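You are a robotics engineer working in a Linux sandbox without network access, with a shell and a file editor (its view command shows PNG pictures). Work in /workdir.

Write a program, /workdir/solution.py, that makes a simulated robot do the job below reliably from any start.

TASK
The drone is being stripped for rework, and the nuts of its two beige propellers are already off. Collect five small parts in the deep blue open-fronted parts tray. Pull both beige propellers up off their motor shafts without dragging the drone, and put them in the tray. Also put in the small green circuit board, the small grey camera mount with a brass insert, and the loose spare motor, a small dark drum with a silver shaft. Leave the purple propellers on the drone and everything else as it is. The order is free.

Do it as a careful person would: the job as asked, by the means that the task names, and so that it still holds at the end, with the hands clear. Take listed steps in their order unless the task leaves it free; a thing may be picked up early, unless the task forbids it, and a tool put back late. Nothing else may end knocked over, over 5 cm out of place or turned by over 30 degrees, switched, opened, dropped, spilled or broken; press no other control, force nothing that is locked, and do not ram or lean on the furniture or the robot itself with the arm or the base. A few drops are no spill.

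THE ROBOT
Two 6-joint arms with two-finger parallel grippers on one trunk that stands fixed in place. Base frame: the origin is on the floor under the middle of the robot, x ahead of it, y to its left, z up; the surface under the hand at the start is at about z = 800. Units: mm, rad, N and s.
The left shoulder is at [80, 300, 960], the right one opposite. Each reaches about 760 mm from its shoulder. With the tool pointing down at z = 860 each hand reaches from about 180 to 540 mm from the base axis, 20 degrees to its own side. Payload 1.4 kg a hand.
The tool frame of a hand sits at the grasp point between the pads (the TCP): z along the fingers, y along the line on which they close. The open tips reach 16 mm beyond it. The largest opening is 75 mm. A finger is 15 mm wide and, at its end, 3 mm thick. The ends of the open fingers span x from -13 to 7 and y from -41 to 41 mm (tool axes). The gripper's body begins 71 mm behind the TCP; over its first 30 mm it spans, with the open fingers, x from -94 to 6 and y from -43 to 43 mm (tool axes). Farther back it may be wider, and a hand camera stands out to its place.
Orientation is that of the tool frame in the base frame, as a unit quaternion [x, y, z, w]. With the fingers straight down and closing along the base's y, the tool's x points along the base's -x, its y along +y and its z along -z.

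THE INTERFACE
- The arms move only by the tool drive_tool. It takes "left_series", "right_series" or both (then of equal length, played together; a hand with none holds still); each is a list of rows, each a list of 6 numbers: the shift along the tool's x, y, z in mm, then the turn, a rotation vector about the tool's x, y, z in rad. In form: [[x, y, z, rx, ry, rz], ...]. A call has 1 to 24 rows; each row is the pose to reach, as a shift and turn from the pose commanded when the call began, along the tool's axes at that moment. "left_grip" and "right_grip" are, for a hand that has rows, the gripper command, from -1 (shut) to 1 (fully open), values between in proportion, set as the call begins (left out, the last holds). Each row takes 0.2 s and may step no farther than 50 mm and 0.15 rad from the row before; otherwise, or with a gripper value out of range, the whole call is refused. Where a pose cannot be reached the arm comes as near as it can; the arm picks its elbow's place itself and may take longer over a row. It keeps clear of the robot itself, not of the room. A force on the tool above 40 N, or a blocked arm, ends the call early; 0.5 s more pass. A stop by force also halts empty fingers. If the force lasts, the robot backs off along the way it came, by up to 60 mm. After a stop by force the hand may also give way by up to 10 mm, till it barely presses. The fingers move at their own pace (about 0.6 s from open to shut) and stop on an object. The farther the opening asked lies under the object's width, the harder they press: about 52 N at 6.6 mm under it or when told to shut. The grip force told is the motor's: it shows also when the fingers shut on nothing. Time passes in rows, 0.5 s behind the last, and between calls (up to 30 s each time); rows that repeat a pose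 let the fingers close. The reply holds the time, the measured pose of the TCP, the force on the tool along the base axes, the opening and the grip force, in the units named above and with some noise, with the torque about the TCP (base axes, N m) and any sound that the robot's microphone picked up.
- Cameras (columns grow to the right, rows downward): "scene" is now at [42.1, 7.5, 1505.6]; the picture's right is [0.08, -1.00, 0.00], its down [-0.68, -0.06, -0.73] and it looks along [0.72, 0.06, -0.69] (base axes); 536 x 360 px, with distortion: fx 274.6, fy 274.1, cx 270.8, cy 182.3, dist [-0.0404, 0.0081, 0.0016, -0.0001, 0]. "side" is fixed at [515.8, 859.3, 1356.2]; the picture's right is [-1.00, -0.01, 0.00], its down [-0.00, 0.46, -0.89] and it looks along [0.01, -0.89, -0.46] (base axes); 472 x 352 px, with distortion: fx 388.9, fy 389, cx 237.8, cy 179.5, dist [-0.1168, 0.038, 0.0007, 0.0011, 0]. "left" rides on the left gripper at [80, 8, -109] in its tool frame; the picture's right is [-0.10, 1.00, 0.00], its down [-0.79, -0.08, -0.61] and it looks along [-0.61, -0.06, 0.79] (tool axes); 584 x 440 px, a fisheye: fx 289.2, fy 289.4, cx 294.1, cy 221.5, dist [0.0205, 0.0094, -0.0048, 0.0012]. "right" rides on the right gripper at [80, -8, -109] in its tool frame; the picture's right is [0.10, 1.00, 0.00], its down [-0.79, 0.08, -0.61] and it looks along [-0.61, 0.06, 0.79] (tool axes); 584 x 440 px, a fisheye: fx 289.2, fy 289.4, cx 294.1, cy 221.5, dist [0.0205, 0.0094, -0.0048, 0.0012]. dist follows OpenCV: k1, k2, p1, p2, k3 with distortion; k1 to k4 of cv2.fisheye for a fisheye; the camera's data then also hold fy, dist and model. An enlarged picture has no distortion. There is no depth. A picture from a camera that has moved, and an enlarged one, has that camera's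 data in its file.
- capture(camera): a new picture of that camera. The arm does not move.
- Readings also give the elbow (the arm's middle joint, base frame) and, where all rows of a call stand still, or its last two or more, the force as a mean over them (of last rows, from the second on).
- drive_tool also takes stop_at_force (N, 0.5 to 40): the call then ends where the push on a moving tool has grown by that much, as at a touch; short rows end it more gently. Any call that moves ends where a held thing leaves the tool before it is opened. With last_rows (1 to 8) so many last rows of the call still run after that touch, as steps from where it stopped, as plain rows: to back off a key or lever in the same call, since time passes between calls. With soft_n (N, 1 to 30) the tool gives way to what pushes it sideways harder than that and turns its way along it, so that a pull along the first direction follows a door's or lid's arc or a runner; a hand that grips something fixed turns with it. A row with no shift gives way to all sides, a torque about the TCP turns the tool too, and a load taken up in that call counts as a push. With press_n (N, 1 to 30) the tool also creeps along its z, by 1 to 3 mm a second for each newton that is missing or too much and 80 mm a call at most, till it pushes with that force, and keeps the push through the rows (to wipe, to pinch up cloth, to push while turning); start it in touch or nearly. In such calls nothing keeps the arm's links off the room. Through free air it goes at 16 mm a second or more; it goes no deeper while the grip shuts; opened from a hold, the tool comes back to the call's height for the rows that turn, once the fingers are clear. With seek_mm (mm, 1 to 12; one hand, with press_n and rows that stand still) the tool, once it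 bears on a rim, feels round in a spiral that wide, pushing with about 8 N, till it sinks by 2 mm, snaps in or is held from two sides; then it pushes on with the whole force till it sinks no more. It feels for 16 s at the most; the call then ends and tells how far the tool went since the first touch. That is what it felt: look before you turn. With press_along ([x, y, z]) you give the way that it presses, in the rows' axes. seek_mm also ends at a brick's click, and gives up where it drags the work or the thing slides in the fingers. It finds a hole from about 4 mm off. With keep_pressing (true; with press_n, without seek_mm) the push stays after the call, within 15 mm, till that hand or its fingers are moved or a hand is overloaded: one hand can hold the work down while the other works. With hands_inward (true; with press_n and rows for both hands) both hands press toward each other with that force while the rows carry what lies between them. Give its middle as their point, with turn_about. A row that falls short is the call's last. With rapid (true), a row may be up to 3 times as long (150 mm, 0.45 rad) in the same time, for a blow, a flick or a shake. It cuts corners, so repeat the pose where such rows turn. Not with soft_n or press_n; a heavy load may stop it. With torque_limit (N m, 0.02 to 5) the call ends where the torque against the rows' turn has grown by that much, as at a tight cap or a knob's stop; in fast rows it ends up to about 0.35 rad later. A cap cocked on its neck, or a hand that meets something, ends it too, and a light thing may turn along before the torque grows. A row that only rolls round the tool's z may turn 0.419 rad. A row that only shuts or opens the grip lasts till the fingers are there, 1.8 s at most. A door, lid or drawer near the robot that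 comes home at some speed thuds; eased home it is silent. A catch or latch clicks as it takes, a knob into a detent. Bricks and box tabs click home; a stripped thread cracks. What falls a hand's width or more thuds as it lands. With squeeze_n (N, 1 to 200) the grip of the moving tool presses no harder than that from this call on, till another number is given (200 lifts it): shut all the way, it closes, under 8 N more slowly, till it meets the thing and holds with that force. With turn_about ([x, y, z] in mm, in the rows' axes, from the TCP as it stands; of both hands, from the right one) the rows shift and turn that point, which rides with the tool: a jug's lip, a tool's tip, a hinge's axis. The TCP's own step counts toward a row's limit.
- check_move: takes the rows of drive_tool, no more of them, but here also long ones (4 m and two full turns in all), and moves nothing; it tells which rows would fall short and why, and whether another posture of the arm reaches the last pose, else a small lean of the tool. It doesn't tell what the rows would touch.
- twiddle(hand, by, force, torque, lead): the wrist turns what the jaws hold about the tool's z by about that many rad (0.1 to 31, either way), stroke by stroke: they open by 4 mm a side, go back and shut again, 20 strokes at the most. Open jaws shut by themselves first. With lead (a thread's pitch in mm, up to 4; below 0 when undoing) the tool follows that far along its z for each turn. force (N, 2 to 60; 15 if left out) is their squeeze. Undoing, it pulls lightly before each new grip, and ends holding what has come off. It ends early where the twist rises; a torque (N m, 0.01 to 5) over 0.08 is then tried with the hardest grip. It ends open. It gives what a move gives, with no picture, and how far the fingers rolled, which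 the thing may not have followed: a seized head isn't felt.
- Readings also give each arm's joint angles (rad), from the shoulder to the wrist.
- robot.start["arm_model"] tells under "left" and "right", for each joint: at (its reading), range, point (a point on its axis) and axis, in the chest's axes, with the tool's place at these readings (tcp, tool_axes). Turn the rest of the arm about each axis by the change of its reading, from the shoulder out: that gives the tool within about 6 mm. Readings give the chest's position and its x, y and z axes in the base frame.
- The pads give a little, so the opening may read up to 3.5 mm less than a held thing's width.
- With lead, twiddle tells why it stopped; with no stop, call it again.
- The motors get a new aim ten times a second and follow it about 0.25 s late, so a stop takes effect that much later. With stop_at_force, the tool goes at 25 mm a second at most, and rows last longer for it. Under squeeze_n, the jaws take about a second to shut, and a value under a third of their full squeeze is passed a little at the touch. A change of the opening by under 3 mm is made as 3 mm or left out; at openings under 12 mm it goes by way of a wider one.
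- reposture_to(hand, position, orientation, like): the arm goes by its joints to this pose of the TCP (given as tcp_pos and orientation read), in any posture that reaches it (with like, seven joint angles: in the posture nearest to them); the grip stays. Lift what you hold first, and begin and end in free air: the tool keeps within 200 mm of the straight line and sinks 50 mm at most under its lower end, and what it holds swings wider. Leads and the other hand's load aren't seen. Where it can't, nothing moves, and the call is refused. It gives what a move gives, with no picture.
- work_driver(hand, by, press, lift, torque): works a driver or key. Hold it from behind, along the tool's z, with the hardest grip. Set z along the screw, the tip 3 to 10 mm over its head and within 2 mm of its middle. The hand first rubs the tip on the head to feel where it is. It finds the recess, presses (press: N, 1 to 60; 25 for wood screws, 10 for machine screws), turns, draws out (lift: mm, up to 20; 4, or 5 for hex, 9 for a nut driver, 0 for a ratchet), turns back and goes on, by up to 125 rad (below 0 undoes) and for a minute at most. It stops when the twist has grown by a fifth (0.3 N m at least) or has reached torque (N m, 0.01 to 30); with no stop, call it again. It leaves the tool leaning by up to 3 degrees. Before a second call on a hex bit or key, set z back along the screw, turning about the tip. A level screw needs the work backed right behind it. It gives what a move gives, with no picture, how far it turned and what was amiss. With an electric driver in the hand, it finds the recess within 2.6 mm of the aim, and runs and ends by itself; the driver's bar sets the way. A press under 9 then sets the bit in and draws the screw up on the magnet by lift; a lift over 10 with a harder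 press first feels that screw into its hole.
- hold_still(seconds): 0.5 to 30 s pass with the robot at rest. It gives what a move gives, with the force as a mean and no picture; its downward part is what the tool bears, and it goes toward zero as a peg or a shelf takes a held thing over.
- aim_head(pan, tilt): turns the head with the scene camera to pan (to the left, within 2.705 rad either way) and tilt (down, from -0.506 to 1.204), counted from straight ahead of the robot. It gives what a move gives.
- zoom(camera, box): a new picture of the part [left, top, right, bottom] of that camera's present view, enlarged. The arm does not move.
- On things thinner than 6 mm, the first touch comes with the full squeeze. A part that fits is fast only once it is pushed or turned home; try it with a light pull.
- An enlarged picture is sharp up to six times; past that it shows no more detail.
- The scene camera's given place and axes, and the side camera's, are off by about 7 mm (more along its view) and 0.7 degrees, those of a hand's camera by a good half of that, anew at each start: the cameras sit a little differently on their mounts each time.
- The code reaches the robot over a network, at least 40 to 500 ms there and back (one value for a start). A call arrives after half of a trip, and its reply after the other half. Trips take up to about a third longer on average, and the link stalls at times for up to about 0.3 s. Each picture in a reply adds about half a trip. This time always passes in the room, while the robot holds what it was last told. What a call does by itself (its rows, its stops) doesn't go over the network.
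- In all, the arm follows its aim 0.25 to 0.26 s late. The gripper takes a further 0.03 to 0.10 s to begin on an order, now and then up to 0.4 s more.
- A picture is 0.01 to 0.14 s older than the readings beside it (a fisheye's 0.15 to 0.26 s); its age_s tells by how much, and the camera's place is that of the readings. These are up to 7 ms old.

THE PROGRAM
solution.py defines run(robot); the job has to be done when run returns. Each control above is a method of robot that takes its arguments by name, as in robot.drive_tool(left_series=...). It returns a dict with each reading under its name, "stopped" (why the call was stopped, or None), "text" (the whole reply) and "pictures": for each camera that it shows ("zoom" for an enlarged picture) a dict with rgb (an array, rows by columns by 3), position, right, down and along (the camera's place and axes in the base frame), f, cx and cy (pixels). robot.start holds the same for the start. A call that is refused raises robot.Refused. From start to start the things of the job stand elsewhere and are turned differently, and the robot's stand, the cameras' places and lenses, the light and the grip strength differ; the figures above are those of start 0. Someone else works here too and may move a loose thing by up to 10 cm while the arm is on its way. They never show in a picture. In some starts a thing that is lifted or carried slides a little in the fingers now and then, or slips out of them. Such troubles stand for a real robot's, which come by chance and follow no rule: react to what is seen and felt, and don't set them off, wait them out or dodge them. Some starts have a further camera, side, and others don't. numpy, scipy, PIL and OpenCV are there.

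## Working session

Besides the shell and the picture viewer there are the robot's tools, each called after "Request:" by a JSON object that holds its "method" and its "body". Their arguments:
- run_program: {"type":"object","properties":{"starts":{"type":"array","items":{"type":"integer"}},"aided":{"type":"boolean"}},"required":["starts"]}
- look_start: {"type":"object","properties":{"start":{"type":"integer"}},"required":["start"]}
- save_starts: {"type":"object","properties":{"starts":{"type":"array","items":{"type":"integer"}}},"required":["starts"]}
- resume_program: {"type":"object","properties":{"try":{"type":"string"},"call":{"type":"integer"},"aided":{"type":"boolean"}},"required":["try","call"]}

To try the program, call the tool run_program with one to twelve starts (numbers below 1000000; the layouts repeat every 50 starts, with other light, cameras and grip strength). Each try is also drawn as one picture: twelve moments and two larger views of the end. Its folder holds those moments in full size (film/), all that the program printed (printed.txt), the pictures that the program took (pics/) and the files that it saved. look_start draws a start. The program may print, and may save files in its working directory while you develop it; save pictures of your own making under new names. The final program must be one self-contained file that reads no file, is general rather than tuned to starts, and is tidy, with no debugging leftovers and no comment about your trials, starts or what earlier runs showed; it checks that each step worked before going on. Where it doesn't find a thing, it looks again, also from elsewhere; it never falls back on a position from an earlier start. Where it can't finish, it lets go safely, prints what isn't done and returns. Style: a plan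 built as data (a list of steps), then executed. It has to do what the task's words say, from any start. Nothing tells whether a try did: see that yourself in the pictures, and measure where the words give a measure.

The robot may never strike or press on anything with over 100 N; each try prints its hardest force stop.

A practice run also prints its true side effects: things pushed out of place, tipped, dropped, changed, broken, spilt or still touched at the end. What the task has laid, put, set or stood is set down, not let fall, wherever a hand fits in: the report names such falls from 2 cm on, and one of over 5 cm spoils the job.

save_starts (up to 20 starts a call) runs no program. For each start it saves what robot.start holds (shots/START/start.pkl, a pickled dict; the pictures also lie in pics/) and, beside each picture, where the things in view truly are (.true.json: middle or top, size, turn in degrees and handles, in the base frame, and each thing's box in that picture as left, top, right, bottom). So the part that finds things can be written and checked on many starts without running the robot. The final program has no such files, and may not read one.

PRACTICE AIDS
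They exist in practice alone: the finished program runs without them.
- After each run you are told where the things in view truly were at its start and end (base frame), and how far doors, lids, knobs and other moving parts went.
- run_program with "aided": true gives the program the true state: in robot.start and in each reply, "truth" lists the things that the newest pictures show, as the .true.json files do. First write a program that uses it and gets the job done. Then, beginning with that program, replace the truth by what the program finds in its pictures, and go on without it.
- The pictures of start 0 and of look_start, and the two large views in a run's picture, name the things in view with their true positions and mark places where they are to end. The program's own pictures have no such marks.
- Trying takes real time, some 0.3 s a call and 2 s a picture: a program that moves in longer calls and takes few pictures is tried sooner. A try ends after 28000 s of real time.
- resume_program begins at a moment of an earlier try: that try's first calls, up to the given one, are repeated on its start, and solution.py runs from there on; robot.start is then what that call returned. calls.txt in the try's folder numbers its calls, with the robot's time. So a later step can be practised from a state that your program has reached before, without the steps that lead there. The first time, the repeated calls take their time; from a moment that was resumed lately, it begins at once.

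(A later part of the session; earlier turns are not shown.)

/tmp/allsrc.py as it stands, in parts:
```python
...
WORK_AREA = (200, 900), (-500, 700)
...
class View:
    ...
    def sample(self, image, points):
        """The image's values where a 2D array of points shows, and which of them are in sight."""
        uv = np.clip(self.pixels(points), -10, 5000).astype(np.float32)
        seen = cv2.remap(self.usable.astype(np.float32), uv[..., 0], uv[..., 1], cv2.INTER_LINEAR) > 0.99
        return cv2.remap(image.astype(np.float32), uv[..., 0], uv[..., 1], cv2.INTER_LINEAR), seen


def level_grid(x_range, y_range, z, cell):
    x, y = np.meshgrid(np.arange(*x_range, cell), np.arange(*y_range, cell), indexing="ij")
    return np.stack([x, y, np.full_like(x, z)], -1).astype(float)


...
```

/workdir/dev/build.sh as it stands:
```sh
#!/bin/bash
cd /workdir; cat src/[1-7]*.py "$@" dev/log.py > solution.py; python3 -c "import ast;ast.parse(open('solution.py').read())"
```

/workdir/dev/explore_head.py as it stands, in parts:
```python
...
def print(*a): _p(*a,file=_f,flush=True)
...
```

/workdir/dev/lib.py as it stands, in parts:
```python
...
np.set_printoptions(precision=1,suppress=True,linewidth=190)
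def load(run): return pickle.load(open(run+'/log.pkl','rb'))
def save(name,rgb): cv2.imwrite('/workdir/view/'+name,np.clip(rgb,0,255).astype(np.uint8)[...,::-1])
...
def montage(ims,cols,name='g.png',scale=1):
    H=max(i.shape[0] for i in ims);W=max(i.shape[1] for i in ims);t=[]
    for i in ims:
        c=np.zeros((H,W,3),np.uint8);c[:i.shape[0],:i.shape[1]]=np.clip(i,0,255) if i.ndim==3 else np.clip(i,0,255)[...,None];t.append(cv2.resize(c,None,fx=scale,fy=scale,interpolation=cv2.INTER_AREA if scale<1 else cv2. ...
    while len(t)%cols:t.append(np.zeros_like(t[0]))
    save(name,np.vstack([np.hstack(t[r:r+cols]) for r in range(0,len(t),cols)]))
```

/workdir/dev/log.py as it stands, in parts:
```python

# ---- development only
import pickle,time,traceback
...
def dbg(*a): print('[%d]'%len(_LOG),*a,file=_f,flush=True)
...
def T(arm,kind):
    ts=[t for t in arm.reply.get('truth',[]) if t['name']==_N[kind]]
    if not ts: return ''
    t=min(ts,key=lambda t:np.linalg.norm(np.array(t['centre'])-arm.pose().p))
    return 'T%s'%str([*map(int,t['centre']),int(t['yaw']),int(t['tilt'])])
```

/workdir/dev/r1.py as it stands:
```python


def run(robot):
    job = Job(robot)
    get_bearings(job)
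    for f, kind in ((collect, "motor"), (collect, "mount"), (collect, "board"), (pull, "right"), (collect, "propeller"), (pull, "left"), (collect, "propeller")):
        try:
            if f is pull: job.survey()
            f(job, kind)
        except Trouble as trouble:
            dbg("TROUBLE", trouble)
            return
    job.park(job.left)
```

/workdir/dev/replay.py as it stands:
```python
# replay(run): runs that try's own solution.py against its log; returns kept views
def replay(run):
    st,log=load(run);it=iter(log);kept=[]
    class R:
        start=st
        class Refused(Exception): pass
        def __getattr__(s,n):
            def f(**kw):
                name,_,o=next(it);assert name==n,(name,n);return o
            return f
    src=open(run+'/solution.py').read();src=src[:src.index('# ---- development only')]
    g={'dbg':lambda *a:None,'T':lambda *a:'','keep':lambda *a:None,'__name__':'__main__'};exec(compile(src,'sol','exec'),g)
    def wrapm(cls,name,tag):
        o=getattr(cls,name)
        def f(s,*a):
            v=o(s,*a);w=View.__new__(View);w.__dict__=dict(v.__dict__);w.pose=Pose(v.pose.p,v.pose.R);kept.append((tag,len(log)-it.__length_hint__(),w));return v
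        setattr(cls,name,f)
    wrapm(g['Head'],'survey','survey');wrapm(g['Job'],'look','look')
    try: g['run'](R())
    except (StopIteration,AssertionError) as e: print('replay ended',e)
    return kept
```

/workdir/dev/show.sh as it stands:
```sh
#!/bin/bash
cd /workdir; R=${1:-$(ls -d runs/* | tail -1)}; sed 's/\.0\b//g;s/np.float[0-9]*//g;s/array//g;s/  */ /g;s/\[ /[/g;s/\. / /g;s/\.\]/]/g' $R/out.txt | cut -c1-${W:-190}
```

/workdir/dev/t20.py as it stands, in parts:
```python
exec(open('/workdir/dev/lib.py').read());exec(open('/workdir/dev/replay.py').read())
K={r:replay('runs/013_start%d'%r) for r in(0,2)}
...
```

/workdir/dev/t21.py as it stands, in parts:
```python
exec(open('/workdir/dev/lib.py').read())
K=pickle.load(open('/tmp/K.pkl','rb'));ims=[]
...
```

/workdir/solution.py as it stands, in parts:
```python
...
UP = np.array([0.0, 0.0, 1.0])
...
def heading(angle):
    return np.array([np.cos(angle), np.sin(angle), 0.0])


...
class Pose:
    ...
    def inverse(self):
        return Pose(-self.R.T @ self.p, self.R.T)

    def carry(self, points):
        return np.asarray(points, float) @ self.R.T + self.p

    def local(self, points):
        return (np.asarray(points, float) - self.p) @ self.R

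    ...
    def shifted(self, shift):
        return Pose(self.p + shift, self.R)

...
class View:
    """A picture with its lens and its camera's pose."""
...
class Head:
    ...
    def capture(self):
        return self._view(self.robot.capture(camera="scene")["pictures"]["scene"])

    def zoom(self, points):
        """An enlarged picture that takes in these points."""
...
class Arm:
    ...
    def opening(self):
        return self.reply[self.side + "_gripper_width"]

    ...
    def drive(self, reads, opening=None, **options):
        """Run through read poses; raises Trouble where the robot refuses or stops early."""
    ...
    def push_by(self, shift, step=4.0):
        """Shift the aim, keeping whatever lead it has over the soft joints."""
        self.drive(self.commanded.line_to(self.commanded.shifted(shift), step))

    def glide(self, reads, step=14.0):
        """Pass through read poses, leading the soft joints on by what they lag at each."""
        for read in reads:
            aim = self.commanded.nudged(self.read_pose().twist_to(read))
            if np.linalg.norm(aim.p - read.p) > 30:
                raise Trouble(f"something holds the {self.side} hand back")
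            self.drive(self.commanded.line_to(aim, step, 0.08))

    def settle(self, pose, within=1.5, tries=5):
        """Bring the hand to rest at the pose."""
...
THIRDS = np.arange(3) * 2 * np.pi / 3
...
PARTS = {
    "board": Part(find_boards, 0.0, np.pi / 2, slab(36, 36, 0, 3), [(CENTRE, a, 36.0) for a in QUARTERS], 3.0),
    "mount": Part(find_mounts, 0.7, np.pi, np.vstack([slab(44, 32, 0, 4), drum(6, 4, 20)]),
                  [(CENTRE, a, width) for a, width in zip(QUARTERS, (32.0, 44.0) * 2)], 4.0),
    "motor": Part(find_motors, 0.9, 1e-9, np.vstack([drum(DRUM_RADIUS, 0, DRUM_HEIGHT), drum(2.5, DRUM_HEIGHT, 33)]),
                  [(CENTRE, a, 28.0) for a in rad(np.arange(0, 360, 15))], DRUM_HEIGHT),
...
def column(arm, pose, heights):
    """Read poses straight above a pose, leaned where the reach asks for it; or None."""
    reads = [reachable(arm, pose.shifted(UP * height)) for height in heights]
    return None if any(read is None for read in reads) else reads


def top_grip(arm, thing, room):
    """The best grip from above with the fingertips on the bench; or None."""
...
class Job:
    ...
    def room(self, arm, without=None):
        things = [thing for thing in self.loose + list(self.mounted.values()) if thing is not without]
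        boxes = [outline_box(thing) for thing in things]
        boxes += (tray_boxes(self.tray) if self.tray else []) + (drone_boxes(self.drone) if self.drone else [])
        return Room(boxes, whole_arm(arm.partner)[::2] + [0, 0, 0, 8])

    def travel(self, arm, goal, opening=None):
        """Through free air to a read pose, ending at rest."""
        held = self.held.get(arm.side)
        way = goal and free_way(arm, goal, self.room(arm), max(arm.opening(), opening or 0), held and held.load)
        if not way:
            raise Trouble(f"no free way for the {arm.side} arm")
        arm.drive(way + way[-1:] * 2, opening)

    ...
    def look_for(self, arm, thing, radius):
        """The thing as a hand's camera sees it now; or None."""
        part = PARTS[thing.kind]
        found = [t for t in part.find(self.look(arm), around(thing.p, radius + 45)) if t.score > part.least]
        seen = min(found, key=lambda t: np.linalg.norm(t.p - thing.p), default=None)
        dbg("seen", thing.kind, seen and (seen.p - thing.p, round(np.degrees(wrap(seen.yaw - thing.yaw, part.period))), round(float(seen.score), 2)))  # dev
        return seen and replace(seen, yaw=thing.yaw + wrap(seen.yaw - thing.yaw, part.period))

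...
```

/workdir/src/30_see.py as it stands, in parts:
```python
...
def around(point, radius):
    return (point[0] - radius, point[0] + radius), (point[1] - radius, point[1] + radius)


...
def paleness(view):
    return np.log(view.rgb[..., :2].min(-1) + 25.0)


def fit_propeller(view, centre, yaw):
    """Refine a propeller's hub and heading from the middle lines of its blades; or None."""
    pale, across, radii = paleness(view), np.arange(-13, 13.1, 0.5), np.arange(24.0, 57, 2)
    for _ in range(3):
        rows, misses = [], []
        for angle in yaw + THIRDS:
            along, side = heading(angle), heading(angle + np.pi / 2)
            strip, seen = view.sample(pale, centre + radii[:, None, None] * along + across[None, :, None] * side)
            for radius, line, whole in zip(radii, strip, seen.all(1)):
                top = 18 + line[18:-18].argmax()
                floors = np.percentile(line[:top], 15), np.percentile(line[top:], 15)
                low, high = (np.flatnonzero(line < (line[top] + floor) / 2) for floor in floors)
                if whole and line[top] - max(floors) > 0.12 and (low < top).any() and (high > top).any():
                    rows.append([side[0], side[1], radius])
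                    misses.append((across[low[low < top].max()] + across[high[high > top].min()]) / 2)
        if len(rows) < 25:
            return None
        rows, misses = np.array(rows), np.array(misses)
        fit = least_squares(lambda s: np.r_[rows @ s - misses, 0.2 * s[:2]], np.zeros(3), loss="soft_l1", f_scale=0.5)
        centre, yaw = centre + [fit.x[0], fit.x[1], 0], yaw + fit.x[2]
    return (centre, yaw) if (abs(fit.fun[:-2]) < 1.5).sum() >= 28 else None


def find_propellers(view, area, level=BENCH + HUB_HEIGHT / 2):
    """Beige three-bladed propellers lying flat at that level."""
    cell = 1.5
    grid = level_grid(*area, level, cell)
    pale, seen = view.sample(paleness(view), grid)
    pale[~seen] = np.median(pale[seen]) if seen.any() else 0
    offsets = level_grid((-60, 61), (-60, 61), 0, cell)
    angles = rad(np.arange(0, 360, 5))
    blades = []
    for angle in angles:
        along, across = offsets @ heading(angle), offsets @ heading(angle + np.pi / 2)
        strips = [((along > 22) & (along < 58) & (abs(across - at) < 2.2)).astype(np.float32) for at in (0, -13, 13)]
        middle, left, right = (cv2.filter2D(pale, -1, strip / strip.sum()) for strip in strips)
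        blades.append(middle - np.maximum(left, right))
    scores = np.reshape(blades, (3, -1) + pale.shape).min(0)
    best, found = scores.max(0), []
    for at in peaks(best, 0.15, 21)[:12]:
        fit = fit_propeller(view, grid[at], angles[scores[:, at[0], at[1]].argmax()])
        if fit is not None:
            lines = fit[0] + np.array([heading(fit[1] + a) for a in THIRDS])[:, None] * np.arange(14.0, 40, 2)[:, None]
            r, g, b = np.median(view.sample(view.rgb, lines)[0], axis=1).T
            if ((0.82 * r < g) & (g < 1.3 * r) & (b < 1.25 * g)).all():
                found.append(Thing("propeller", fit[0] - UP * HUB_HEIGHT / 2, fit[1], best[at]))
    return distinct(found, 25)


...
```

```bash
cd /workdir && dev/show.sh | grep -v '  in\| in \[' | awk '/tray \(|tray None/||/refit/{p=1} /refit/{q=1} q||/tray \(\(|tray None/' | cut -c1-170
```

```text
[43] tray (([-2.7, -4.5, 0 ]), (-0.5), (0.906)) [-64 0 22.1]
[72] tray (([-1.7, -0.9, 0 ]), (0.9), (0.902)) [-16 0 24.7]
[99] tray (([-1.8, -1.3, 0 ]), (0.4), (0.944)) [24 0 21.9]
[123] refit left (([-0.2, -0 , 3.5]), (-0))
[124] refit right (([-0.2, 0.1, 3.5]), (0))
[124] blade left [-27.7 33.7 6.4] pitch 22 7
[126] fix left [-1.2 -0.2 -0.7 -0.1 0.3 -0.3] 176
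[129] fix left [-0.9 -1.4 0.4 0 0 0 ] 86
[132] at [1.4 0.8 2.6 -0.3 -0.6 -0 ] T[666, 68, 842, -90, 0] T[718, -22, 853, 117, 0]
[133] shut 0.6 [2.3 0.4 -0.6 -0.5 -0.1 -0.6] T[666, 68, 842, -91, 0] T[718, -22, 853, 116, 0]
[134] holding [1.7 -0.1 -1.4 0.1 -1.1 0.2] T[718, -22, 853, 116, 0]
[134] blade right [-0.3 -44.1 6.4] pitch 21 9
[136] fix right [6.4 5.1 -10.8 0.3 1 2.2] 113
[139] fix right [1.5 0.8 1.7 -0 -0.1 0.1] 22
[142] at [1.5 0.4 1.2 -0.1 0 0 ] T[646, -124, 842, -90, 0] T[719, -22, 853, 116, 0]
[143] shut 0.8 [1.2 0.4 -0.9 -0.2 0.6 0 ] T[646, -124, 842, -89, 0] T[719, -22, 853, 116, 0]
[144] lift [0.1 -0.2 0.5 0 -0 -0 ] [0.1 0 0 ] 0.8 T[646, -124, 842, -89, 0] T[719, -22, 853, 116, 0]
[145] lift [0.1 0.1 0.5 -0 0 0 ] [0.2 0 -0.1] 0.8 T[646, -124, 842, -89, 0] T[719, -22, 853, 116, 0]
[146] lift [0.3 0.1 0.8 -0.1 0.3 -0 ] [0.2 0.1 -0.1] 0.8 T[647, -124, 842, -89, 0] T[719, -22, 853, 116, 0]
[147] lift [0.2 0.2 1.5 -0.2 0.6 -0.1] [0.1 0 -0.1] 0.8 T[646, -124, 842, -89, 0] T[719, -22, 853, 116, 0]
[148] lift [-0.5 -0.5 1.7 -0.2 1 -0.1] [0.1 0 -0.1] 0.8 T[646, -124, 842, -89, 0] T[718, -22, 853, 116, 0]
[149] TEXT heard: pop
[149] lift [0.1 0.1 9 -0.1 0.8 0 ] [0.2 0 -0.1] 0.6 T[646, -124, 850, -89, 2] T[718, -22, 853, 116, 0]
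[150] lift [0 0.1 10.4 -0.3 0.7 -0 ] [0.2 0 -0.1] 0.6 T[646, -124, 851, -89, 2] T[718, -22, 853, 116, 0]
[151] lift [0.5 0.1 15.5 -0.1 0.5 -0.1] [0.2 0 -0.1] 0.8 T[647, -124, 856, -89, 2] T[718, -22, 853, 116, 0]
[152] lift [1.7 0.2 23.8 0.2 -0.3 -0.1] [0.3 0.1 -0 ] 0.6 T[648, -124, 864, -89, 1] T[718, -22, 853, 116, 0]
[153] lift [1.7 0 28.8 0.2 -0.7 -0 ] [0.3 0.1 -0 ] 0.6 T[648, -124, 870, -89, 1] T[718, -22, 853, 116, 0]
[159] released T[718, -22, 853, 116, 0]
[160] set down at [391.8 -33.5 822.7] pitch 34 tilt 13
[162] fix right [5.9 -4.4 2 -1.3 0 0 ] 613
[166] laid [-0.9 -0.2 0.9 -0.2 0.1 0.1] 0.6 T[404, -12, 821, -130, 13]
[167] open T[404, -13, 809, -128, 13]
[168] back T[402, -14, 804, -128, 0]
[179] survey Thing(kind='tray', p=([404.9, 294.9, 800 ]), yaw=(1.5922055137714577), score=(0.9845720874145627)) ('propeller', ([417.4, 1.2, 800 ]), 0.9)
[179] grip propeller left lean 0 7 37 35
[181] fix left [2.8 2.8 -0.9 0.6 -0.4 0.2] 180
[181] seen propeller None
[181] TROUBLE the propeller is not where it was
```

```bash
cd /workdir && cat > dev/t22.py <<'E'
exec(open('/workdir/dev/lib.py').read());exec(open('/workdir/dev/replay.py').read())
K=replay('runs/015_start2');pickle.dump(K,open('/tmp/K2.pkl','wb'));v=K[-1][2]
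g=level_grid(*around([417,1],100),803.5,.455);rgb,seen=v.sample(v.rgb,g)
s=K[-2][2];rgb2,_=s.sample(s.rgb,g)
ims=[v.rgb*(0.6+0.4*v.usable[...,None]),(rgb*(.5+.5*seen[...,None]))[::-1,::-1]*1.5,rgb2[::-1,::-1]*1.5]
ims+=[k[2].rgb for k in K if k[1] in(129,136,139)]
montage(ims,3,scale=.8)
E
python3 dev/t22.py
```

```text
(no output)
```

View /workdir/view/g.png

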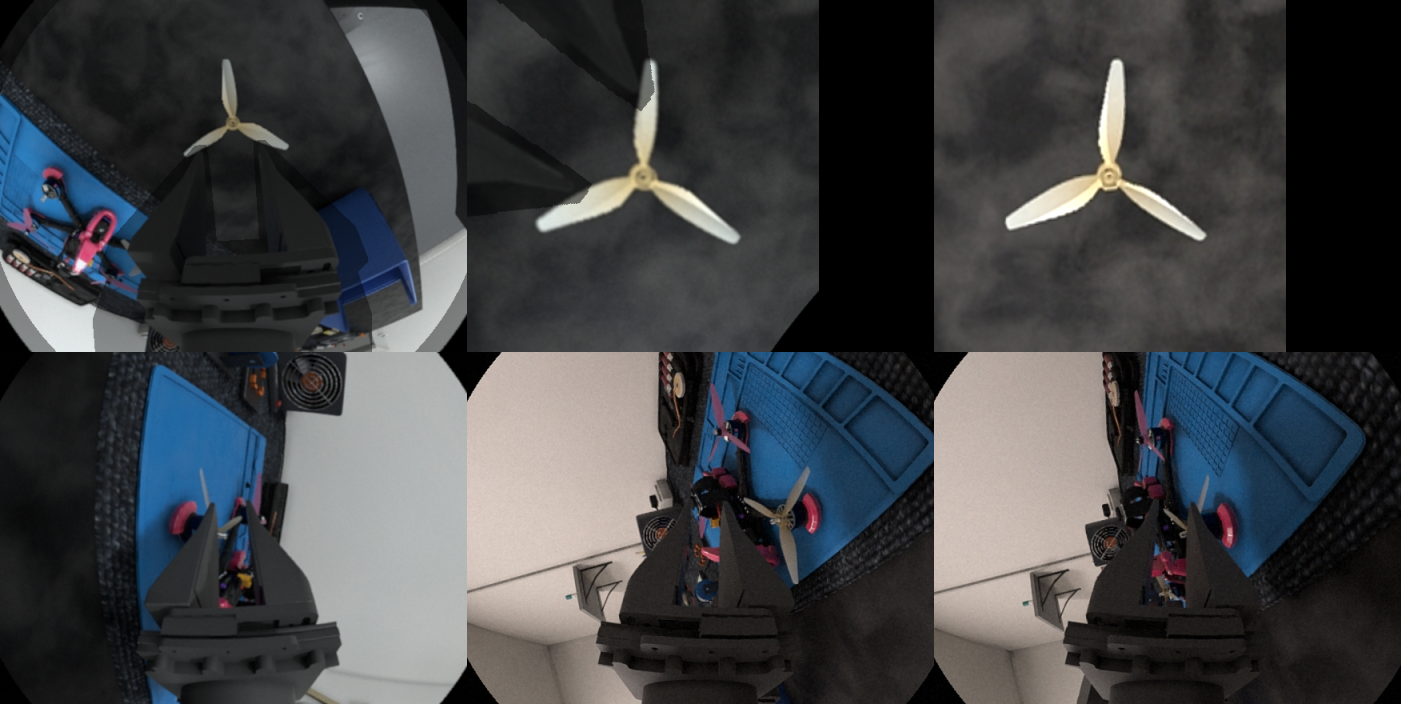

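```bash
cd /workdir && python3 - <<'E'
p='/workdir/src/30_see.py';s=open(p).read()
s=s.replace('''            strip, seen = view.sample(pale, centre + radii[:, None, None] * along + across[None, :, None] * side)
            for radius, line, whole in zip(radii, strip, seen.all(1)):''','''            strip, _ = view.sample(pale, centre + radii[:, None, None] * along + across[None, :, None] * side)
            for radius, line in zip(radii, strip):''').replace("if whole and line[top]","if line[top]")
s=s.replace('''    pale, seen = view.sample(paleness(view), grid)
    pale[~seen] = np.median(pale[seen]) if seen.any() else 0
''','''    pale, _ = view.sample(paleness(view), grid)
''')
open(p,'w').write(s)
E
cat > dev/t22.py <<'E'
exec(open('/workdir/dev/lib.py').read())
K=pickle.load(open('/tmp/K2.pkl','rb'));print(find_propellers(K[-1][2],around([417,1],155)),find_propellers(K[-2][2],WORK_AREA))
E
python3 dev/t22.py; dev/build.sh dev/r1.py
```

```text
[Thing(kind='propeller', p=array([416.6,   1. , 800. ]), yaw=np.float64(2.027072775771065), score=np.float32(0.9795599))] [Thing(kind='propeller', p=array([417.4,   1.2, 800. ]), yaw=np.float64(2.0318459718469404), score=np.float32(0.9027033)), Thing(kind='propeller', p=array([694.6,  82.7, 800. ]), yaw=np.float64(0.10577493740096269), score=np.float32(0.637599))]
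```

Request:
{"method": "run_program", "body": {"starts": [2,26], "aided": true}}

```text
start 2: the program ran to its end; ended at 342 s after 199 calls; force stops 0; side effects: prop fl is still touched; picture: runs/016_start2/film.png
truly, at the start (base frame, mm): propeller middle [666.0, 68.0, 842.0], turned -90.0 degrees; parts bin middle [402.0, 288.0, 862.0], turned -180.0 degrees; propeller middle [646.0, -124.0, 842.0], turned -90.0 degrees; spare motor middle [427.0, 141.0, 802.0], turned -48.0 degrees; circuit board middle [497.0, 70.0, 801.0], turned 24.0 degrees; printed camera mount middle [367.0, 83.0, 807.0], turned 110.0 degrees; spare motor's bell middle [427.0, 141.0, 811.0], turned to -0.0 degrees (shut 0.0, open 360.0); brass insert middle [367.0, 83.0, 817.0], slid to 0.0 (shut 0.0, open 5.0); circuit board middle [600.0, 390.0, 806.0], turned -82.0 degrees; solder reel middle [695.0, 270.0, 843.0], turned to -0.0 degrees (shut 0.0, open 360.0); solder dispenser middle [686.0, 270.0, 829.0], turned -90.0 degrees; front left motor middle [648.0, -111.0, 831.0], turned to 0.0 degrees (shut 0.0, open 360.0); battery pack middle [610.0, 550.0, 824.0], turned -90.0 degrees; front right motor middle [653.0, 70.0, 831.0], turned to 0.0 degrees (shut 0.0, open 360.0); battery checker middle [750.0, 390.0, 817.0], turned -86.0 degrees; black wire of the red pack middle [613.0, 625.0, 817.0]
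truly, at the end (base frame, mm): propeller middle [667.0, 69.0, 842.0], turned -85.0 degrees; parts bin middle [402.0, 288.0, 862.0], turned -180.0 degrees; propeller middle [413.0, 302.0, 995.0], turned -37.0 degrees; circuit board middle [400.0, 313.0, 805.0], turned -89.0 degrees; printed camera mount middle [401.0, 272.0, 811.0], turned 2.0 degrees; spare motor's bell middle [399.0, 227.0, 815.0], turned to 0.7 degrees (shut 0.0, open 360.0); circuit board middle [600.0, 390.0, 806.0], turned -82.0 degrees; solder reel middle [695.0, 270.0, 843.0], turned to -0.0 degrees (shut 0.0, open 360.0); solder dispenser middle [686.0, 270.0, 829.0], turned -90.0 degrees; battery pack middle [610.0, 550.0, 824.0], turned -90.0 degrees; front right motor middle [654.0, 70.0, 831.0], turned to 6.1 degrees (shut 0.0, open 360.0); battery checker middle [750.0, 390.0, 817.0], turned -86.0 degrees; black wire of the red pack middle [613.0, 625.0, 817.0]; red wire of the red pack middle [622.0, 625.0, 817.0]; battery pack middle [690.0, 580.0, 824.0], turned -90.0 degrees; board holder middle [795.0, 275.0, 813.0], turned -90.0 degrees
truly, parts that move: spare motor's bell turns from 0 (shut) to 360 (open) degrees: -0 at the start, -0 to 0.7 on the way, 0.7 at the end; brass insert slides from 0 (shut) to 5 (open) mm: 0 at the start, 0 to 0 on the way, 0 at the end; solder reel turns from 0 (shut) to 360 (open) degrees: -0 at the start, -0 to -0 on the way, -0 at the end; front left motor turns from 0 (shut) to 360 (open) degrees: 0 at the start, -0.1 to 9.8 on the way, 9.8 at the end; front right motor turns from 0 (shut) to 360 (open) degrees: 0 at the start, -1.3 to 6.1 on the way, 6.1 at the end; rear left motor turns from 0 (shut) to 360 (open) degrees: 0 at the start,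 0 to 0 on the way, 0 at the end; front battery strap turns from -12 (shut) to 35 (open) degrees: -0 at the start, -0.1 to -0 on the way, -0 at the end; rear battery strap turns from -12 (shut) to 35 (open) degrees: 0 at the start, 0 to 0 on the way, -0 at the end

start 26: the program ran to its end; ended at 167 s after 127 calls; force stops 0; side effects: none; picture: runs/016_start26/film.png
truly, at the start (base frame, mm): propeller middle [716.0, 18.0, 842.0], turned -90.0 degrees; parts bin middle [433.0, 218.0, 862.0], turned -157.0 degrees; propeller middle [696.0, -174.0, 842.0], turned -90.0 degrees; spare motor middle [465.0, 1.0, 802.0], turned -4.0 degrees; circuit board middle [394.0, 2.0, 801.0], turned 165.0 degrees; printed camera mount middle [549.0, 8.0, 807.0], turned 112.0 degrees; spare motor's bell middle [465.0, 1.0, 811.0], turned to -0.0 degrees (shut 0.0, open 360.0); circuit board middle [650.0, 340.0, 806.0], turned -82.0 degrees; front left motor middle [698.0, -161.0, 831.0], turned to 0.0 degrees (shut 0.0, open 360.0); solder reel middle [745.0, 220.0, 843.0], turned to -0.0 degrees (shut 0.0, open 360.0); solder dispenser middle [736.0, 220.0, 829.0], turned -90.0 degrees; front right motor middle [703.0, 20.0, 831.0], turned to 0.0 degrees (shut 0.0, open 360.0); battery pack middle [660.0, 500.0, 824.0], turned -90.0 degrees; battery checker middle [800.0, 340.0, 817.0], turned -86.0 degrees; racing drone middle [768.0, -72.0, 853.0], turned 117.0 degrees
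truly, at the end (base frame, mm): propeller middle [716.0, 18.0, 842.0], turned -90.0 degrees; parts bin middle [433.0, 218.0, 862.0], turned -157.0 degrees; propeller middle [696.0, -174.0, 842.0], turned -90.0 degrees; spare motor middle [407.0, 283.0, 806.0], turned 64.0 degrees; circuit board middle [423.0, 244.0, 805.0], turned 114.0 degrees; printed camera mount middle [438.0, 205.0, 811.0], turned 16.0 degrees
truly, parts that move: spare motor's bell turns from 0 (shut) to 360 (open) degrees: -0 at the start, -0.5 to -0 on the way, -0.5 at the end; front left motor turns from 0 (shut) to 360 (open) degrees: 0 at the start, 0 to 0 on the way, 0 at the end; solder reel turns from 0 (shut) to 360 (open) degrees: -0 at the start, -0 to -0 on the way, -0 at the end; front right motor turns from 0 (shut) to 360 (open) degrees: 0 at the start, 0 to 0 on the way, 0 at the end; front battery strap turns from -12 (shut) to 35 (open) degrees: -0 at the start, -0 to -0 on the way, -0 at the end; rear battery strap turns from -12 (shut) to 35 (open) degrees: 0 at the start, 0 to 0 on the way, 0 at the end; brass insert slides from 0 (shut) to 5 (open) mm: 0 at the start, 0 to 0 on the way, 0 at the end; rear right motor turns from 0 (shut) to 360 (open) degrees: 0 at the start, 0 to 0 on the way, 0 at the end
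```

```bash
cd /workdir; dev/show.sh runs/016_start2 | tail -17 | cut -c1-170; dev/show.sh runs/016_start26 | grep -v ' in \[\|seen\|down\|shut\| up ' | tail -n +5| cut -c1-150; cat > dev/t22.py <<'E'
exec(open('/workdir/dev/lib.py').read())
st,log=load('runs/016_start2');c=[o['pictures']['left']['rgb'] for n,k,o in log if n=='capture' and k['camera']=='left']
montage(c[-2:],2)
E
python3 dev/t22.py
```

```text
[160] lift [0.9 0.6 31.6 0.2 -0.9 0.1] [0.5 -0.1 0 ] 0.6 T[647, -123, 871, -90, 2] T[718, -23, 853, 116, 0]
[166] released T[718, -23, 853, 116, 0]
[167] set down at [433.7 -39.6 822.9] pitch 34 tilt 13
[169] fix right [3.2 -0.8 -2.3 -0.5 -0.1 -0.2] 350
[173] laid [-3.5 0.7 -2.9 -0.2 0.5 0.3] 0.6 T[417, -25, 817, -70, 13]
[174] open T[417, -26, 809, -69, 12]
[175] back T[420, -26, 804, -67, 0]
[186] survey Thing(kind='tray', p=([403.8, 298.2, 800 ]), yaw=(1.5850583089512786), score=(0.9853585446253419)) ('propeller', ([419.2, -4.2, 800 ]), 0.91)
[186] grip propeller left lean 0 7 37 34
[188] fix left [2 1.8 -1.5 0.3 -0.4 0 ] 176
[188] seen propeller (([-0.8, -0.3, 0 ]), 0, 0.9)
[191] fix left [0.1 0.7 0.2 0 -0.1 -0 ] 165
[191] seen propeller (([0.2, 0.8, 0 ]), 0, 0.92)
[194] down [0.3 -1.9 -0.4 -0.2 -0.3 -0.3] T[420, -26, 804, -67, 0]
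[195] shut 3.9 [-5 4.3 6.1 0.1 1.4 -1.2] T[417, -14, 835, -63, 48]
[198] up 2.2 T[418, -19, 918, -65, 64]
[199] TROUBLE the propeller slipped from the fingers
[27] grip motor left lean 0 28 58 30
[30] fix left [1.3 -11.7 3.9 0.9 -3.6 -3.7] 379
[33] fix left [-1.4 -2.3 1.3 -0.1 -0.5 0 ] 273
[44] fix left [-2.2 -1.9 0.4 -0.6 0.6 -0.1] 309
[44] tray (([1.6, -3.9, 0 ]), (0.3), (0.818)) [80 0 20]
[52] placed [-0.2 -0.5 0.3 -0 0 -0.1] 26.6 T[407, 282, 806, 64, 0]
[58] out T[407, 283, 806, 64, 0]
[58] grip mount left lean 42 44 74 5
[60] fix left [0.7 5.9 0 0.7 0.3 0.3] 374
[63] fix left [1.7 2.2 -0.4 -0.2 0.3 -0.1] 189
[74] fix left [0.6 -0.8 -0.3 0 -0.4 -0.3] 64
[74] tray (([-1.1, 0.2, 0 ]), (-0.5), (0.888)) [-16 0 26.4]
[81] placed [0.1 0.2 -0.5 -0 0.1 0 ] 42.9 T[439, 205, 817, 23, 19]
[87] out T[438, 205, 811, 16, 0]
[87] grip board left lean 0 36 66 29
[89] fix left [0.9 -0.7 -0.8 0.2 -0.3 0.4] 272
[92] fix left [0.6 -0.4 -0.5 0.1 -0.1 0.1] 187
[102] fix left [-0.4 -2 0.3 -0.4 0.3 -0.3] 251
[102] tray (([-0.1, 0.7, 0 ]), (0.3), (0.911)) [24 0 20]
[109] placed [-0.4 0.8 0.4 0.2 0.2 0.2] 35 T[423, 244, 806, 114, 1]
[115] out T[423, 244, 805, 114, 0]
[125] survey Thing(kind='tray', p=([432.8, 218.8, 800 ]), yaw=(1.9765899975980028), score=(0.9829082675278187))
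[126] refit left (([-0.2, 0 , 3.5]), (-0))
[127] refit right (([0.1, -0.2, 3.5]), (0))
[127] TROUBLE the left hand has no way to its propeller
```

View /workdir/view/g.png

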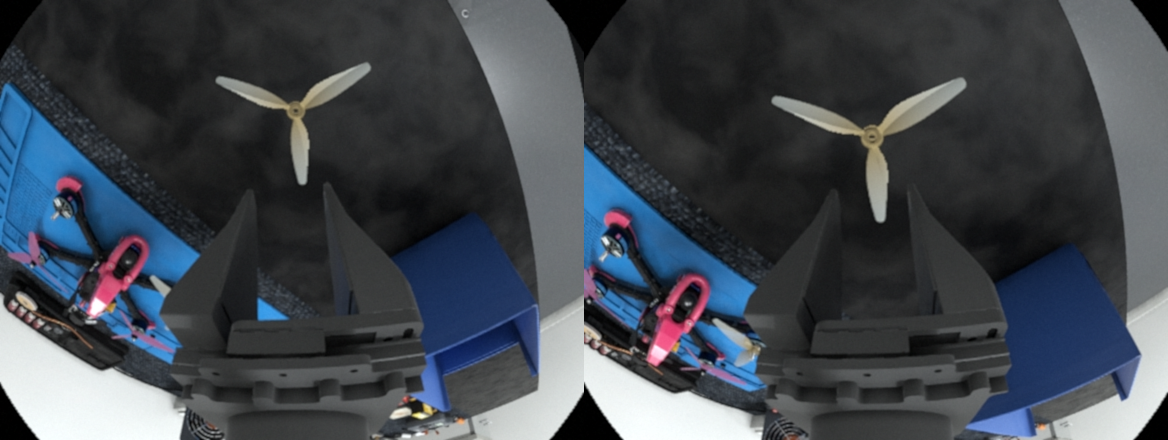

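```bash
cd /workdir && cat >> dev/log.py <<'E'
_OWN={'Job','Arm','Head','BenchMap','View','Pose','Thing','Held','Heap','Grip'}
def checkpoint(job,name=None):
    class P(pickle.Pickler):
        def persistent_id(s,o):
            if o is job.robot: return 'robot'
            if isinstance(o,type) and o.__name__ in _OWN: return o.__name__
    with open(name or 'ck_%d.pkl'%(len(_LOG)+_BASE[0]),'wb') as f: P(f,2).dump(job)
_BASE=[0]
def restore(robot,path):
    class U(pickle.Unpickler):
        def persistent_load(s,n): return robot if n=='robot' else globals()[n]
    _BASE[0]=int(path[:-4].split('_')[-1])
    return U(open(path,'rb')).load()
E
cat > dev/mkck.py <<'E'
# mkck.py run n : checkpoint of the job just before call n+1
import sys,pickle,gc
run,n=sys.argv[1],int(sys.argv[2])
st,log=pickle.load(open(run+'/log.pkl','rb'));it=iter(log[:n])
class Stop(BaseException): pass
class R:
    start=st
    class Refused(Exception): pass
    def __getattr__(s,nm):
        def f(**kw):
            e=next(it,None)
            if e is None: raise Stop
            assert e[0]==nm;return e[2]
        return f
src=open(run+'/solution.py').read();src=src[:src.index('# ---- development only')]
g={'dbg':lambda *a:None,'T':lambda *a:'','__name__':'__main__','checkpoint':lambda *a:None};exec(compile(src,'sol','exec'),g)
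jobs=[];o=g['Job'].__init__
def init(s,*a): o(s,*a);jobs.append(s)
g['Job'].__init__=init
try: g['run'](R())
except Stop: pass
lg=open('/workdir/dev/log.py').read();h={'pickle':pickle};exec(lg[lg.index('_OWN='):],h)
h['checkpoint'](jobs[0],f'{run}/ck_{n}.pkl');print(jobs[0].loose)
E
python3 dev/mkck.py runs/016_start2 186; sed -n '185,188p' runs/016_start2/calls.txt | cut -c1-100
cat > dev/r2.py <<'E'


def run(robot):
    job = restore(robot, "/workdir/runs/016_start2/ck_186.pkl")
    arm, thing = job.left, job.loose[0]
    for r, half, squeeze in ((4.5, np.pi, 15), (2.5, np.pi, 15), (50, 0, 6), (36, 0, 6), (50, 0, 25), (4.5, np.pi, 40)):
        PARTS["propeller"].grips = [(r * heading(a), a, 13.0) for a in THIRDS]
        grip = top_grip(arm, thing, job.room(arm, thing))
        hold = thing.pose.inverse() @ grip.pose
        dbg("TRY", r, squeeze, "hub in tool", grip.pose.local(thing.p), grip.pose.R[:, 2])
        job.travel(arm, column(arm, grip.pose, [45])[0], 30)
        thing = job.look_for(arm, thing, 30) or thing
        pose = thing.pose @ hold
        arm.glide(column(arm, pose, [24]))
        arm.settle(pose.shifted(12 * UP), 1.2, 4)
        arm.push_by(-20 * UP)
        dbg("down", pose.inverse().carry(arm.pose().p), T(arm, "propeller"))
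        width = arm.grip(0, squeeze, 10)
        dbg("shut", width, pose.inverse().carry(arm.pose().p), T(arm, "propeller"))
        arm.glide(column(arm, pose, [25]))
        dbg("up", arm.opening(), T(arm, "propeller"))
        arm.drive([arm.commanded] * 24)
        v = View(robot.capture(camera="left")["pictures"]["left"])
        robot.zoom(camera="left", box=[194, 130, 394, 280])
        dbg("wait", arm.opening(), T(arm, "propeller"))
        arm.glide(column(arm, pose, [10, 0]))
        arm.grip(30)
        arm.glide(column(arm, pose, [60]))
        thing = job.look_for(arm, thing, 30) or thing
        job.loose = [thing]
E
dev/build.sh dev/r2.py
```

```text
[Thing(kind='propeller', p=array([419.241086  ,  -4.23064471, 800.        ]), yaw=np.float64(0.9879469645228818), score=np.float32(0.90522194))]
185 305.6 s zoom
186 306.3 s zoom
187 317.9 s drive_tool
188 318.2 s capture
```

Request:
{"method": "resume_program", "body": {"try": "016_start2", "call": 186, "aided": true}}

```text
start 2: the program crashed; ended at 356 s after 26 calls; force stops 0; side effects: none; picture: runs/017_start2/film.png
truly, at the start (base frame, mm): propeller middle [666.0, 68.0, 842.0], turned -90.0 degrees; parts bin middle [402.0, 288.0, 862.0], turned -180.0 degrees; propeller middle [646.0, -124.0, 842.0], turned -90.0 degrees; spare motor middle [427.0, 141.0, 802.0], turned -48.0 degrees; circuit board middle [497.0, 70.0, 801.0], turned 24.0 degrees; printed camera mount middle [367.0, 83.0, 807.0], turned 110.0 degrees; spare motor's bell middle [427.0, 141.0, 811.0], turned to -0.0 degrees (shut 0.0, open 360.0); brass insert middle [367.0, 83.0, 817.0], slid to 0.0 (shut 0.0, open 5.0); circuit board middle [600.0, 390.0, 806.0], turned -82.0 degrees;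 solder reel middle [695.0, 270.0, 843.0], turned to -0.0 degrees (shut 0.0, open 360.0); solder dispenser middle [686.0, 270.0, 829.0], turned -90.0 degrees; front left motor middle [648.0, -111.0, 831.0], turned to 0.0 degrees (shut 0.0, open 360.0); battery pack middle [610.0, 550.0, 824.0], turned -90.0 degrees; front right motor middle [653.0, 70.0, 831.0], turned to 0.0 degrees (shut 0.0, open 360.0); battery checker middle [750.0, 390.0, 817.0], turned -86.0 degrees; black wire of the red pack middle [613.0, 625.0, 817.0]
truly, at the end (base frame, mm): propeller middle [667.0, 69.0, 842.0], turned -85.0 degrees; parts bin middle [402.0, 288.0, 862.0], turned -180.0 degrees; propeller middle [419.0, -30.0, 804.0], turned -64.0 degrees; circuit board middle [400.0, 313.0, 805.0], turned -89.0 degrees; printed camera mount middle [401.0, 272.0, 811.0], turned 2.0 degrees; spare motor's bell middle [399.0, 227.0, 815.0], turned to 0.7 degrees (shut 0.0, open 360.0); front left motor middle [646.0, -111.0, 831.0], turned to 9.8 degrees (shut 0.0, open 360.0); front right motor middle [654.0, 70.0, 831.0], turned to 6.1 degrees (shut 0.0, open 360.0); racing drone middle [718.0, -23.0, 853.0], turned 116.0 degrees; front battery strap middle [741.0, -24.0, 865.0], turned to -0.0 degrees (shut -12.0, open 35.0); silicone work mat middle [748.0, -25.0, 808.0], turned -90.0 degrees; rear battery strap middle [766.0, -19.0, 865.0], turned to -0.0 degrees (shut -12.0, open 35.0); rear left motor middle [782.0, -116.0, 831.0], turned to 0.0 degrees (shut 0.0, open 360.0); propeller middle [775.0, -108.0, 842.0], turned -91.0 degrees; propeller nut middle [782.0, -116.0, 849.0], turned -91.0 degrees; rear right motor middle [790.0, 64.0, 831.0], turned to -0.0 degrees (shut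 0.0, open 360.0)
truly, parts that move: spare motor's bell turns from 0 (shut) to 360 (open) degrees: -0 at the start, -0 to 0.7 on the way, 0.7 at the end; brass insert slides from 0 (shut) to 5 (open) mm: 0 at the start, 0 to 0 on the way, 0 at the end; solder reel turns from 0 (shut) to 360 (open) degrees: -0 at the start, -0 to -0 on the way, -0 at the end; front left motor turns from 0 (shut) to 360 (open) degrees: 0 at the start, -0.1 to 9.8 on the way, 9.8 at the end; front right motor turns from 0 (shut) to 360 (open) degrees: 0 at the start, -1.3 to 6.1 on the way, 6.1 at the end; rear left motor turns from 0 (shut) to 360 (open) degrees: 0 at the start, 0 to 0 on the way, 0 at the end; front battery strap turns from -12 (shut) to 35 (open) degrees: -0 at the start, -0.1 to -0 on the way, -0 at the end; rear right motor turns from 0 (shut) to 360 (open) degrees: 0 at the start, 0 to 0 on the way, -0 at the end
Traceback (most recent call last):
  File "solution.py", line 1446, in run
    try: _run(Logged(robot))
         ~~~~^^^^^^^^^^^^^^^
  File "solution.py", line 1415, in run
    arm.glide(column(arm, pose, [25]))
    ~~~~~~~~~^^^^^^^^^^^^^^^^^^^^^^^^^
  File "solution.py", line 470, in glide
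    self.drive(self.commanded.line_to(aim, step, 0.08))
    ~~~~~~~~~~^^^^^^^^^^^^^^^^^^^^^^^^^^^^^^^^^^^^^^^^^
  File "solution.py", line 458, in drive
    raise Trouble(self.reply["stopped"])
<run_path>.Trouble: stopped in row 2 (left hand): the held thing left the tool; the commanded pose is now the measured one
```

```bash
cd /workdir; dev/show.sh | head -22 | cut -c1-150; cat > dev/t22.py <<'E'
exec(open('/workdir/dev/lib.py').read())
st,log=load(sys.argv[1]);c=[o['pictures']['zoom']['rgb'] for n,k,o in log if n=='zoom']
montage(c,3,scale=.7)
E
python3 dev/t22.py runs/017_start2
```

```text
[0] TRY 4.5 15 hub in tool [4.4 -0 16 ] [0 0 -1]
[3] fix left [2.3 2.2 -1.1 0.4 -0.3 0.1] 192
[3] seen propeller (([-0.5, 0.3, 0 ]), 0, 0.92)
[6] down [0.9 -0.7 -0 ] T[420, -26, 804, -67, 0]
[7] shut 11.2 [1 2.1 0.2] T[417, -27, 804, -67, 0]
[8] up 11.2 T[418, -28, 818, -67, 0]
[11] wait 11.2 T[419, -28, 818, -67, 0]
[16] fix left [0.5 0.1 -1.1 0.1 -0.2 -0.1] 208
[16] seen propeller (([-0.1, -2.5, 0 ]), 0, 0.95)
[16] TRY 2.5 15 hub in tool [2.4 0 16 ] [0 0 -1]
[18] fix left [0.3 0.6 0.7 0 0.1 0 ] 185
[18] seen propeller (([-0., 0., 0]), 0, 0.94)
[24] down [0.2 0.6 -5.2] T[419, -29, 805, -68, 4]
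[25] shut 11.2 [0.8 -0.3 -5.2] T[420, -30, 804, -65, 3]
[26] STOPPED stopped in row 2 (left hand): the held thing left the tool; the commanded pose is now the measured one
[26] TEXT stopped in row 2 (left hand): the held thing left the tool; the commanded pose is now the measured one
[26] Traceback (most recent call last):
 File "solution.py", line 1446, in run
 try: _run(Logged(robot))
 ~~~~^^^^^^^^^^^^^^^
 File "solution.py", line 1415, in run
 arm.glide(column(arm, pose, [25]))
```

View /workdir/view/g.png

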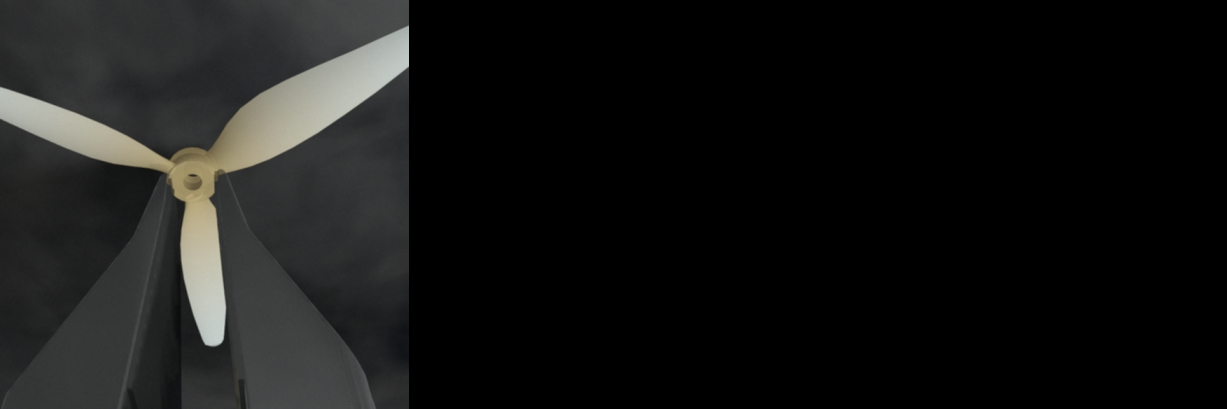

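```bash
cd /workdir && python3 - <<'E'
s=open('/workdir/dev/r2.py').read()
s=s.replace("((4.5, np.pi, 15), (2.5, np.pi, 15), (50, 0, 6), (36, 0, 6), (50, 0, 25), (4.5, np.pi, 40))","((3, 0, 15), (0.5, 0, 15), (-2, 0, 15), (6, 0, 15), (3.5, 3, 30), (50, 0, 6))")
s=s.replace("[45])[0], 30)","[45])[0], 64)").replace("arm.grip(30)","arm.grip(22)").replace("(r * heading(a), a, 13.0)","(r * heading(a) + half * heading(a + np.pi / 2), a, 13.0)").replace("[arm.commanded] * 24","[arm.commanded] * 5")
s=s.replace('''        arm.glide(column(arm, pose, [25]))
''','''        try: arm.glide(column(arm, pose, [25]))
        except Trouble: pass
''').replace('''        v = View(robot.capture(camera="left")["pictures"]["left"])
''','').replace("dbg(\"down\", pose.inverse().carry(arm.pose().p)","dbg(\"down\", arm.pose().local(thing.p)")
open('/workdir/dev/r2.py','w').write(s)
E
dev/build.sh dev/r2.py
```

```text
(no output)
```

Request:
{"method": "resume_program", "body": {"try": "016_start2", "call": 186, "aided": true}}

```text
start 2: the program ran to its end; ended at 484 s after 99 calls; force stops 0; side effects: none; picture: runs/018_start2/film.png
truly, at the start (base frame, mm): propeller middle [666.0, 68.0, 842.0], turned -90.0 degrees; parts bin middle [402.0, 288.0, 862.0], turned -180.0 degrees; propeller middle [646.0, -124.0, 842.0], turned -90.0 degrees; spare motor middle [427.0, 141.0, 802.0], turned -48.0 degrees; circuit board middle [497.0, 70.0, 801.0], turned 24.0 degrees; printed camera mount middle [367.0, 83.0, 807.0], turned 110.0 degrees; spare motor's bell middle [427.0, 141.0, 811.0], turned to -0.0 degrees (shut 0.0, open 360.0); brass insert middle [367.0, 83.0, 817.0], slid to 0.0 (shut 0.0, open 5.0); circuit board middle [600.0, 390.0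, 806.0], turned -82.0 degrees; solder reel middle [695.0, 270.0, 843.0], turned to -0.0 degrees (shut 0.0, open 360.0); solder dispenser middle [686.0, 270.0, 829.0], turned -90.0 degrees; front left motor middle [648.0, -111.0, 831.0], turned to 0.0 degrees (shut 0.0, open 360.0); battery pack middle [610.0, 550.0, 824.0], turned -90.0 degrees; front right motor middle [653.0, 70.0, 831.0], turned to 0.0 degrees (shut 0.0, open 360.0); battery checker middle [750.0, 390.0, 817.0], turned -86.0 degrees; black wire of the red pack middle [613.0, 625.0, 817.0]
truly, at the end (base frame, mm): propeller middle [667.0, 69.0, 842.0], turned -85.0 degrees; parts bin middle [402.0, 288.0, 862.0], turned -180.0 degrees; propeller middle [426.0, -11.0, 804.0], turned -2.0 degrees; circuit board middle [400.0, 313.0, 805.0], turned -89.0 degrees; front left motor middle [646.0, -111.0, 831.0], turned to 9.8 degrees (shut 0.0, open 360.0); front right motor middle [654.0, 70.0, 831.0], turned to 6.1 degrees (shut 0.0, open 360.0); racing drone middle [718.0, -23.0, 853.0], turned 116.0 degrees; front battery strap middle [741.0, -24.0, 865.0], turned to -0.0 degrees (shut -12.0, open 35.0); silicone work mat middle [748.0, -25.0, 808.0], turned -90.0 degrees; rear battery strap middle [766.0, -19.0, 865.0], turned to -0.0 degrees (shut -12.0, open 35.0); propeller nut middle [782.0, -116.0, 849.0], turned -91.0 degrees; propeller middle [775.0, -108.0, 842.0], turned -91.0 degrees; rear left motor middle [782.0, -116.0, 831.0], turned to 0.0 degrees (shut 0.0, open 360.0); propeller nut middle [790.0, 64.0, 849.0], turned -91.0 degrees; propeller middle [798.0, 71.0, 842.0], turned -91.0 degrees; rear right motor middle [790.0, 64.0, 831.0], turned to -0.0 degrees (shut 0.0, open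 360.0)
truly, parts that move: spare motor's bell turns from 0 (shut) to 360 (open) degrees: -0 at the start, -0 to 0.7 on the way, 0.7 at the end; brass insert slides from 0 (shut) to 5 (open) mm: 0 at the start, 0 to 0 on the way, 0 at the end; solder reel turns from 0 (shut) to 360 (open) degrees: -0 at the start, -0 to -0 on the way, -0 at the end; front left motor turns from 0 (shut) to 360 (open) degrees: 0 at the start, 0 to 9.8 on the way, 9.8 at the end; front right motor turns from 0 (shut) to 360 (open) degrees: 0 at the start, 0 to 6.1 on the way, 6.1 at the end; front battery strap turns from -12 (shut) to 35 (open) degrees: -0 at the start, -0 to -0 on the way, -0 at the end; rear battery strap turns from -12 (shut) to 35 (open) degrees: -0 at the start, -0 to -0 on the way, -0 at the end; rear right motor turns from 0 (shut) to 360 (open) degrees: -0 at the start, -0 to -0 on the way, -0 at the end
```

```bash
cd /workdir; dev/show.sh | grep -v 'fix\|seen\|wait' | cut -c1-120; python3 dev/t22.py runs/018_start2
```

```text
[0] TRY 3 15 hub in tool [2.9 -0 16 ] [0 0 -1]
[6] down [2.3 0.8 15.6] T[420, -26, 804, -67, 0]
[7] shut 11.2 [1 0.5 0.6] T[418, -29, 804, -69, 0]
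[8] up 11.2 T[414, -26, 811, -69, 1]
[15] TRY 0.5 15 hub in tool [0.4 -0 16 ] [0 0 -1]
[23] down [0.7 3.4 15.5] T[420, -30, 804, -69, 0]
[24] shut 10.4 [0 -2 0.4] T[410, -46, 810, -71, 14]
[25] up 1.7 T[410, -34, 844, -59, 65]
[32] TRY -2 15 hub in tool [0.4 0 17.6] [0.2 -0.2 -1 ]
[40] down [1.4 -0.2 16.8] T[424, -47, 804, -45, 0]
[41] shut 7.3 [-3.9 0.7 -0 ] T[414, -39, 806, -40, 13]
[42] up 2.2 T[415, -35, 822, -40, 48]
[49] TRY 6 15 hub in tool [5.9 -0 16 ] [0 0 -1]
[56] down [5.4 -2.9 15 ] T[403, -39, 804, -32, 0]
[57] shut 11.2 [1.1 0.9 1.4] T[404, -38, 804, -30, 0]
[58] up 11.2 T[401, -35, 810, -30, 2]
[65] TRY 3.5 30 hub in tool [3.4 -3 16 ] [0 0 -1]
[73] down [2 -6.8 14.9] T[404, -40, 804, -31, 0]
[74] shut 1.7 [-0.3 6.8 -5.3] T[426, -29, 821, -1, 62]
[75] up 1.4 T[421, -15, 823, 7, 71]
[82] TRY 50 6 hub in tool [49.9 0 16 ] [0 0 -1]
[90] down [50.8 -3.5 17.7] T[427, -13, 804, -2, 0]
[91] shut 10.1 [-0.1 0.7 1.4] T[427, -13, 804, -2, 0]
[92] up 10.1 T[426, -12, 821, -2, 1]
```

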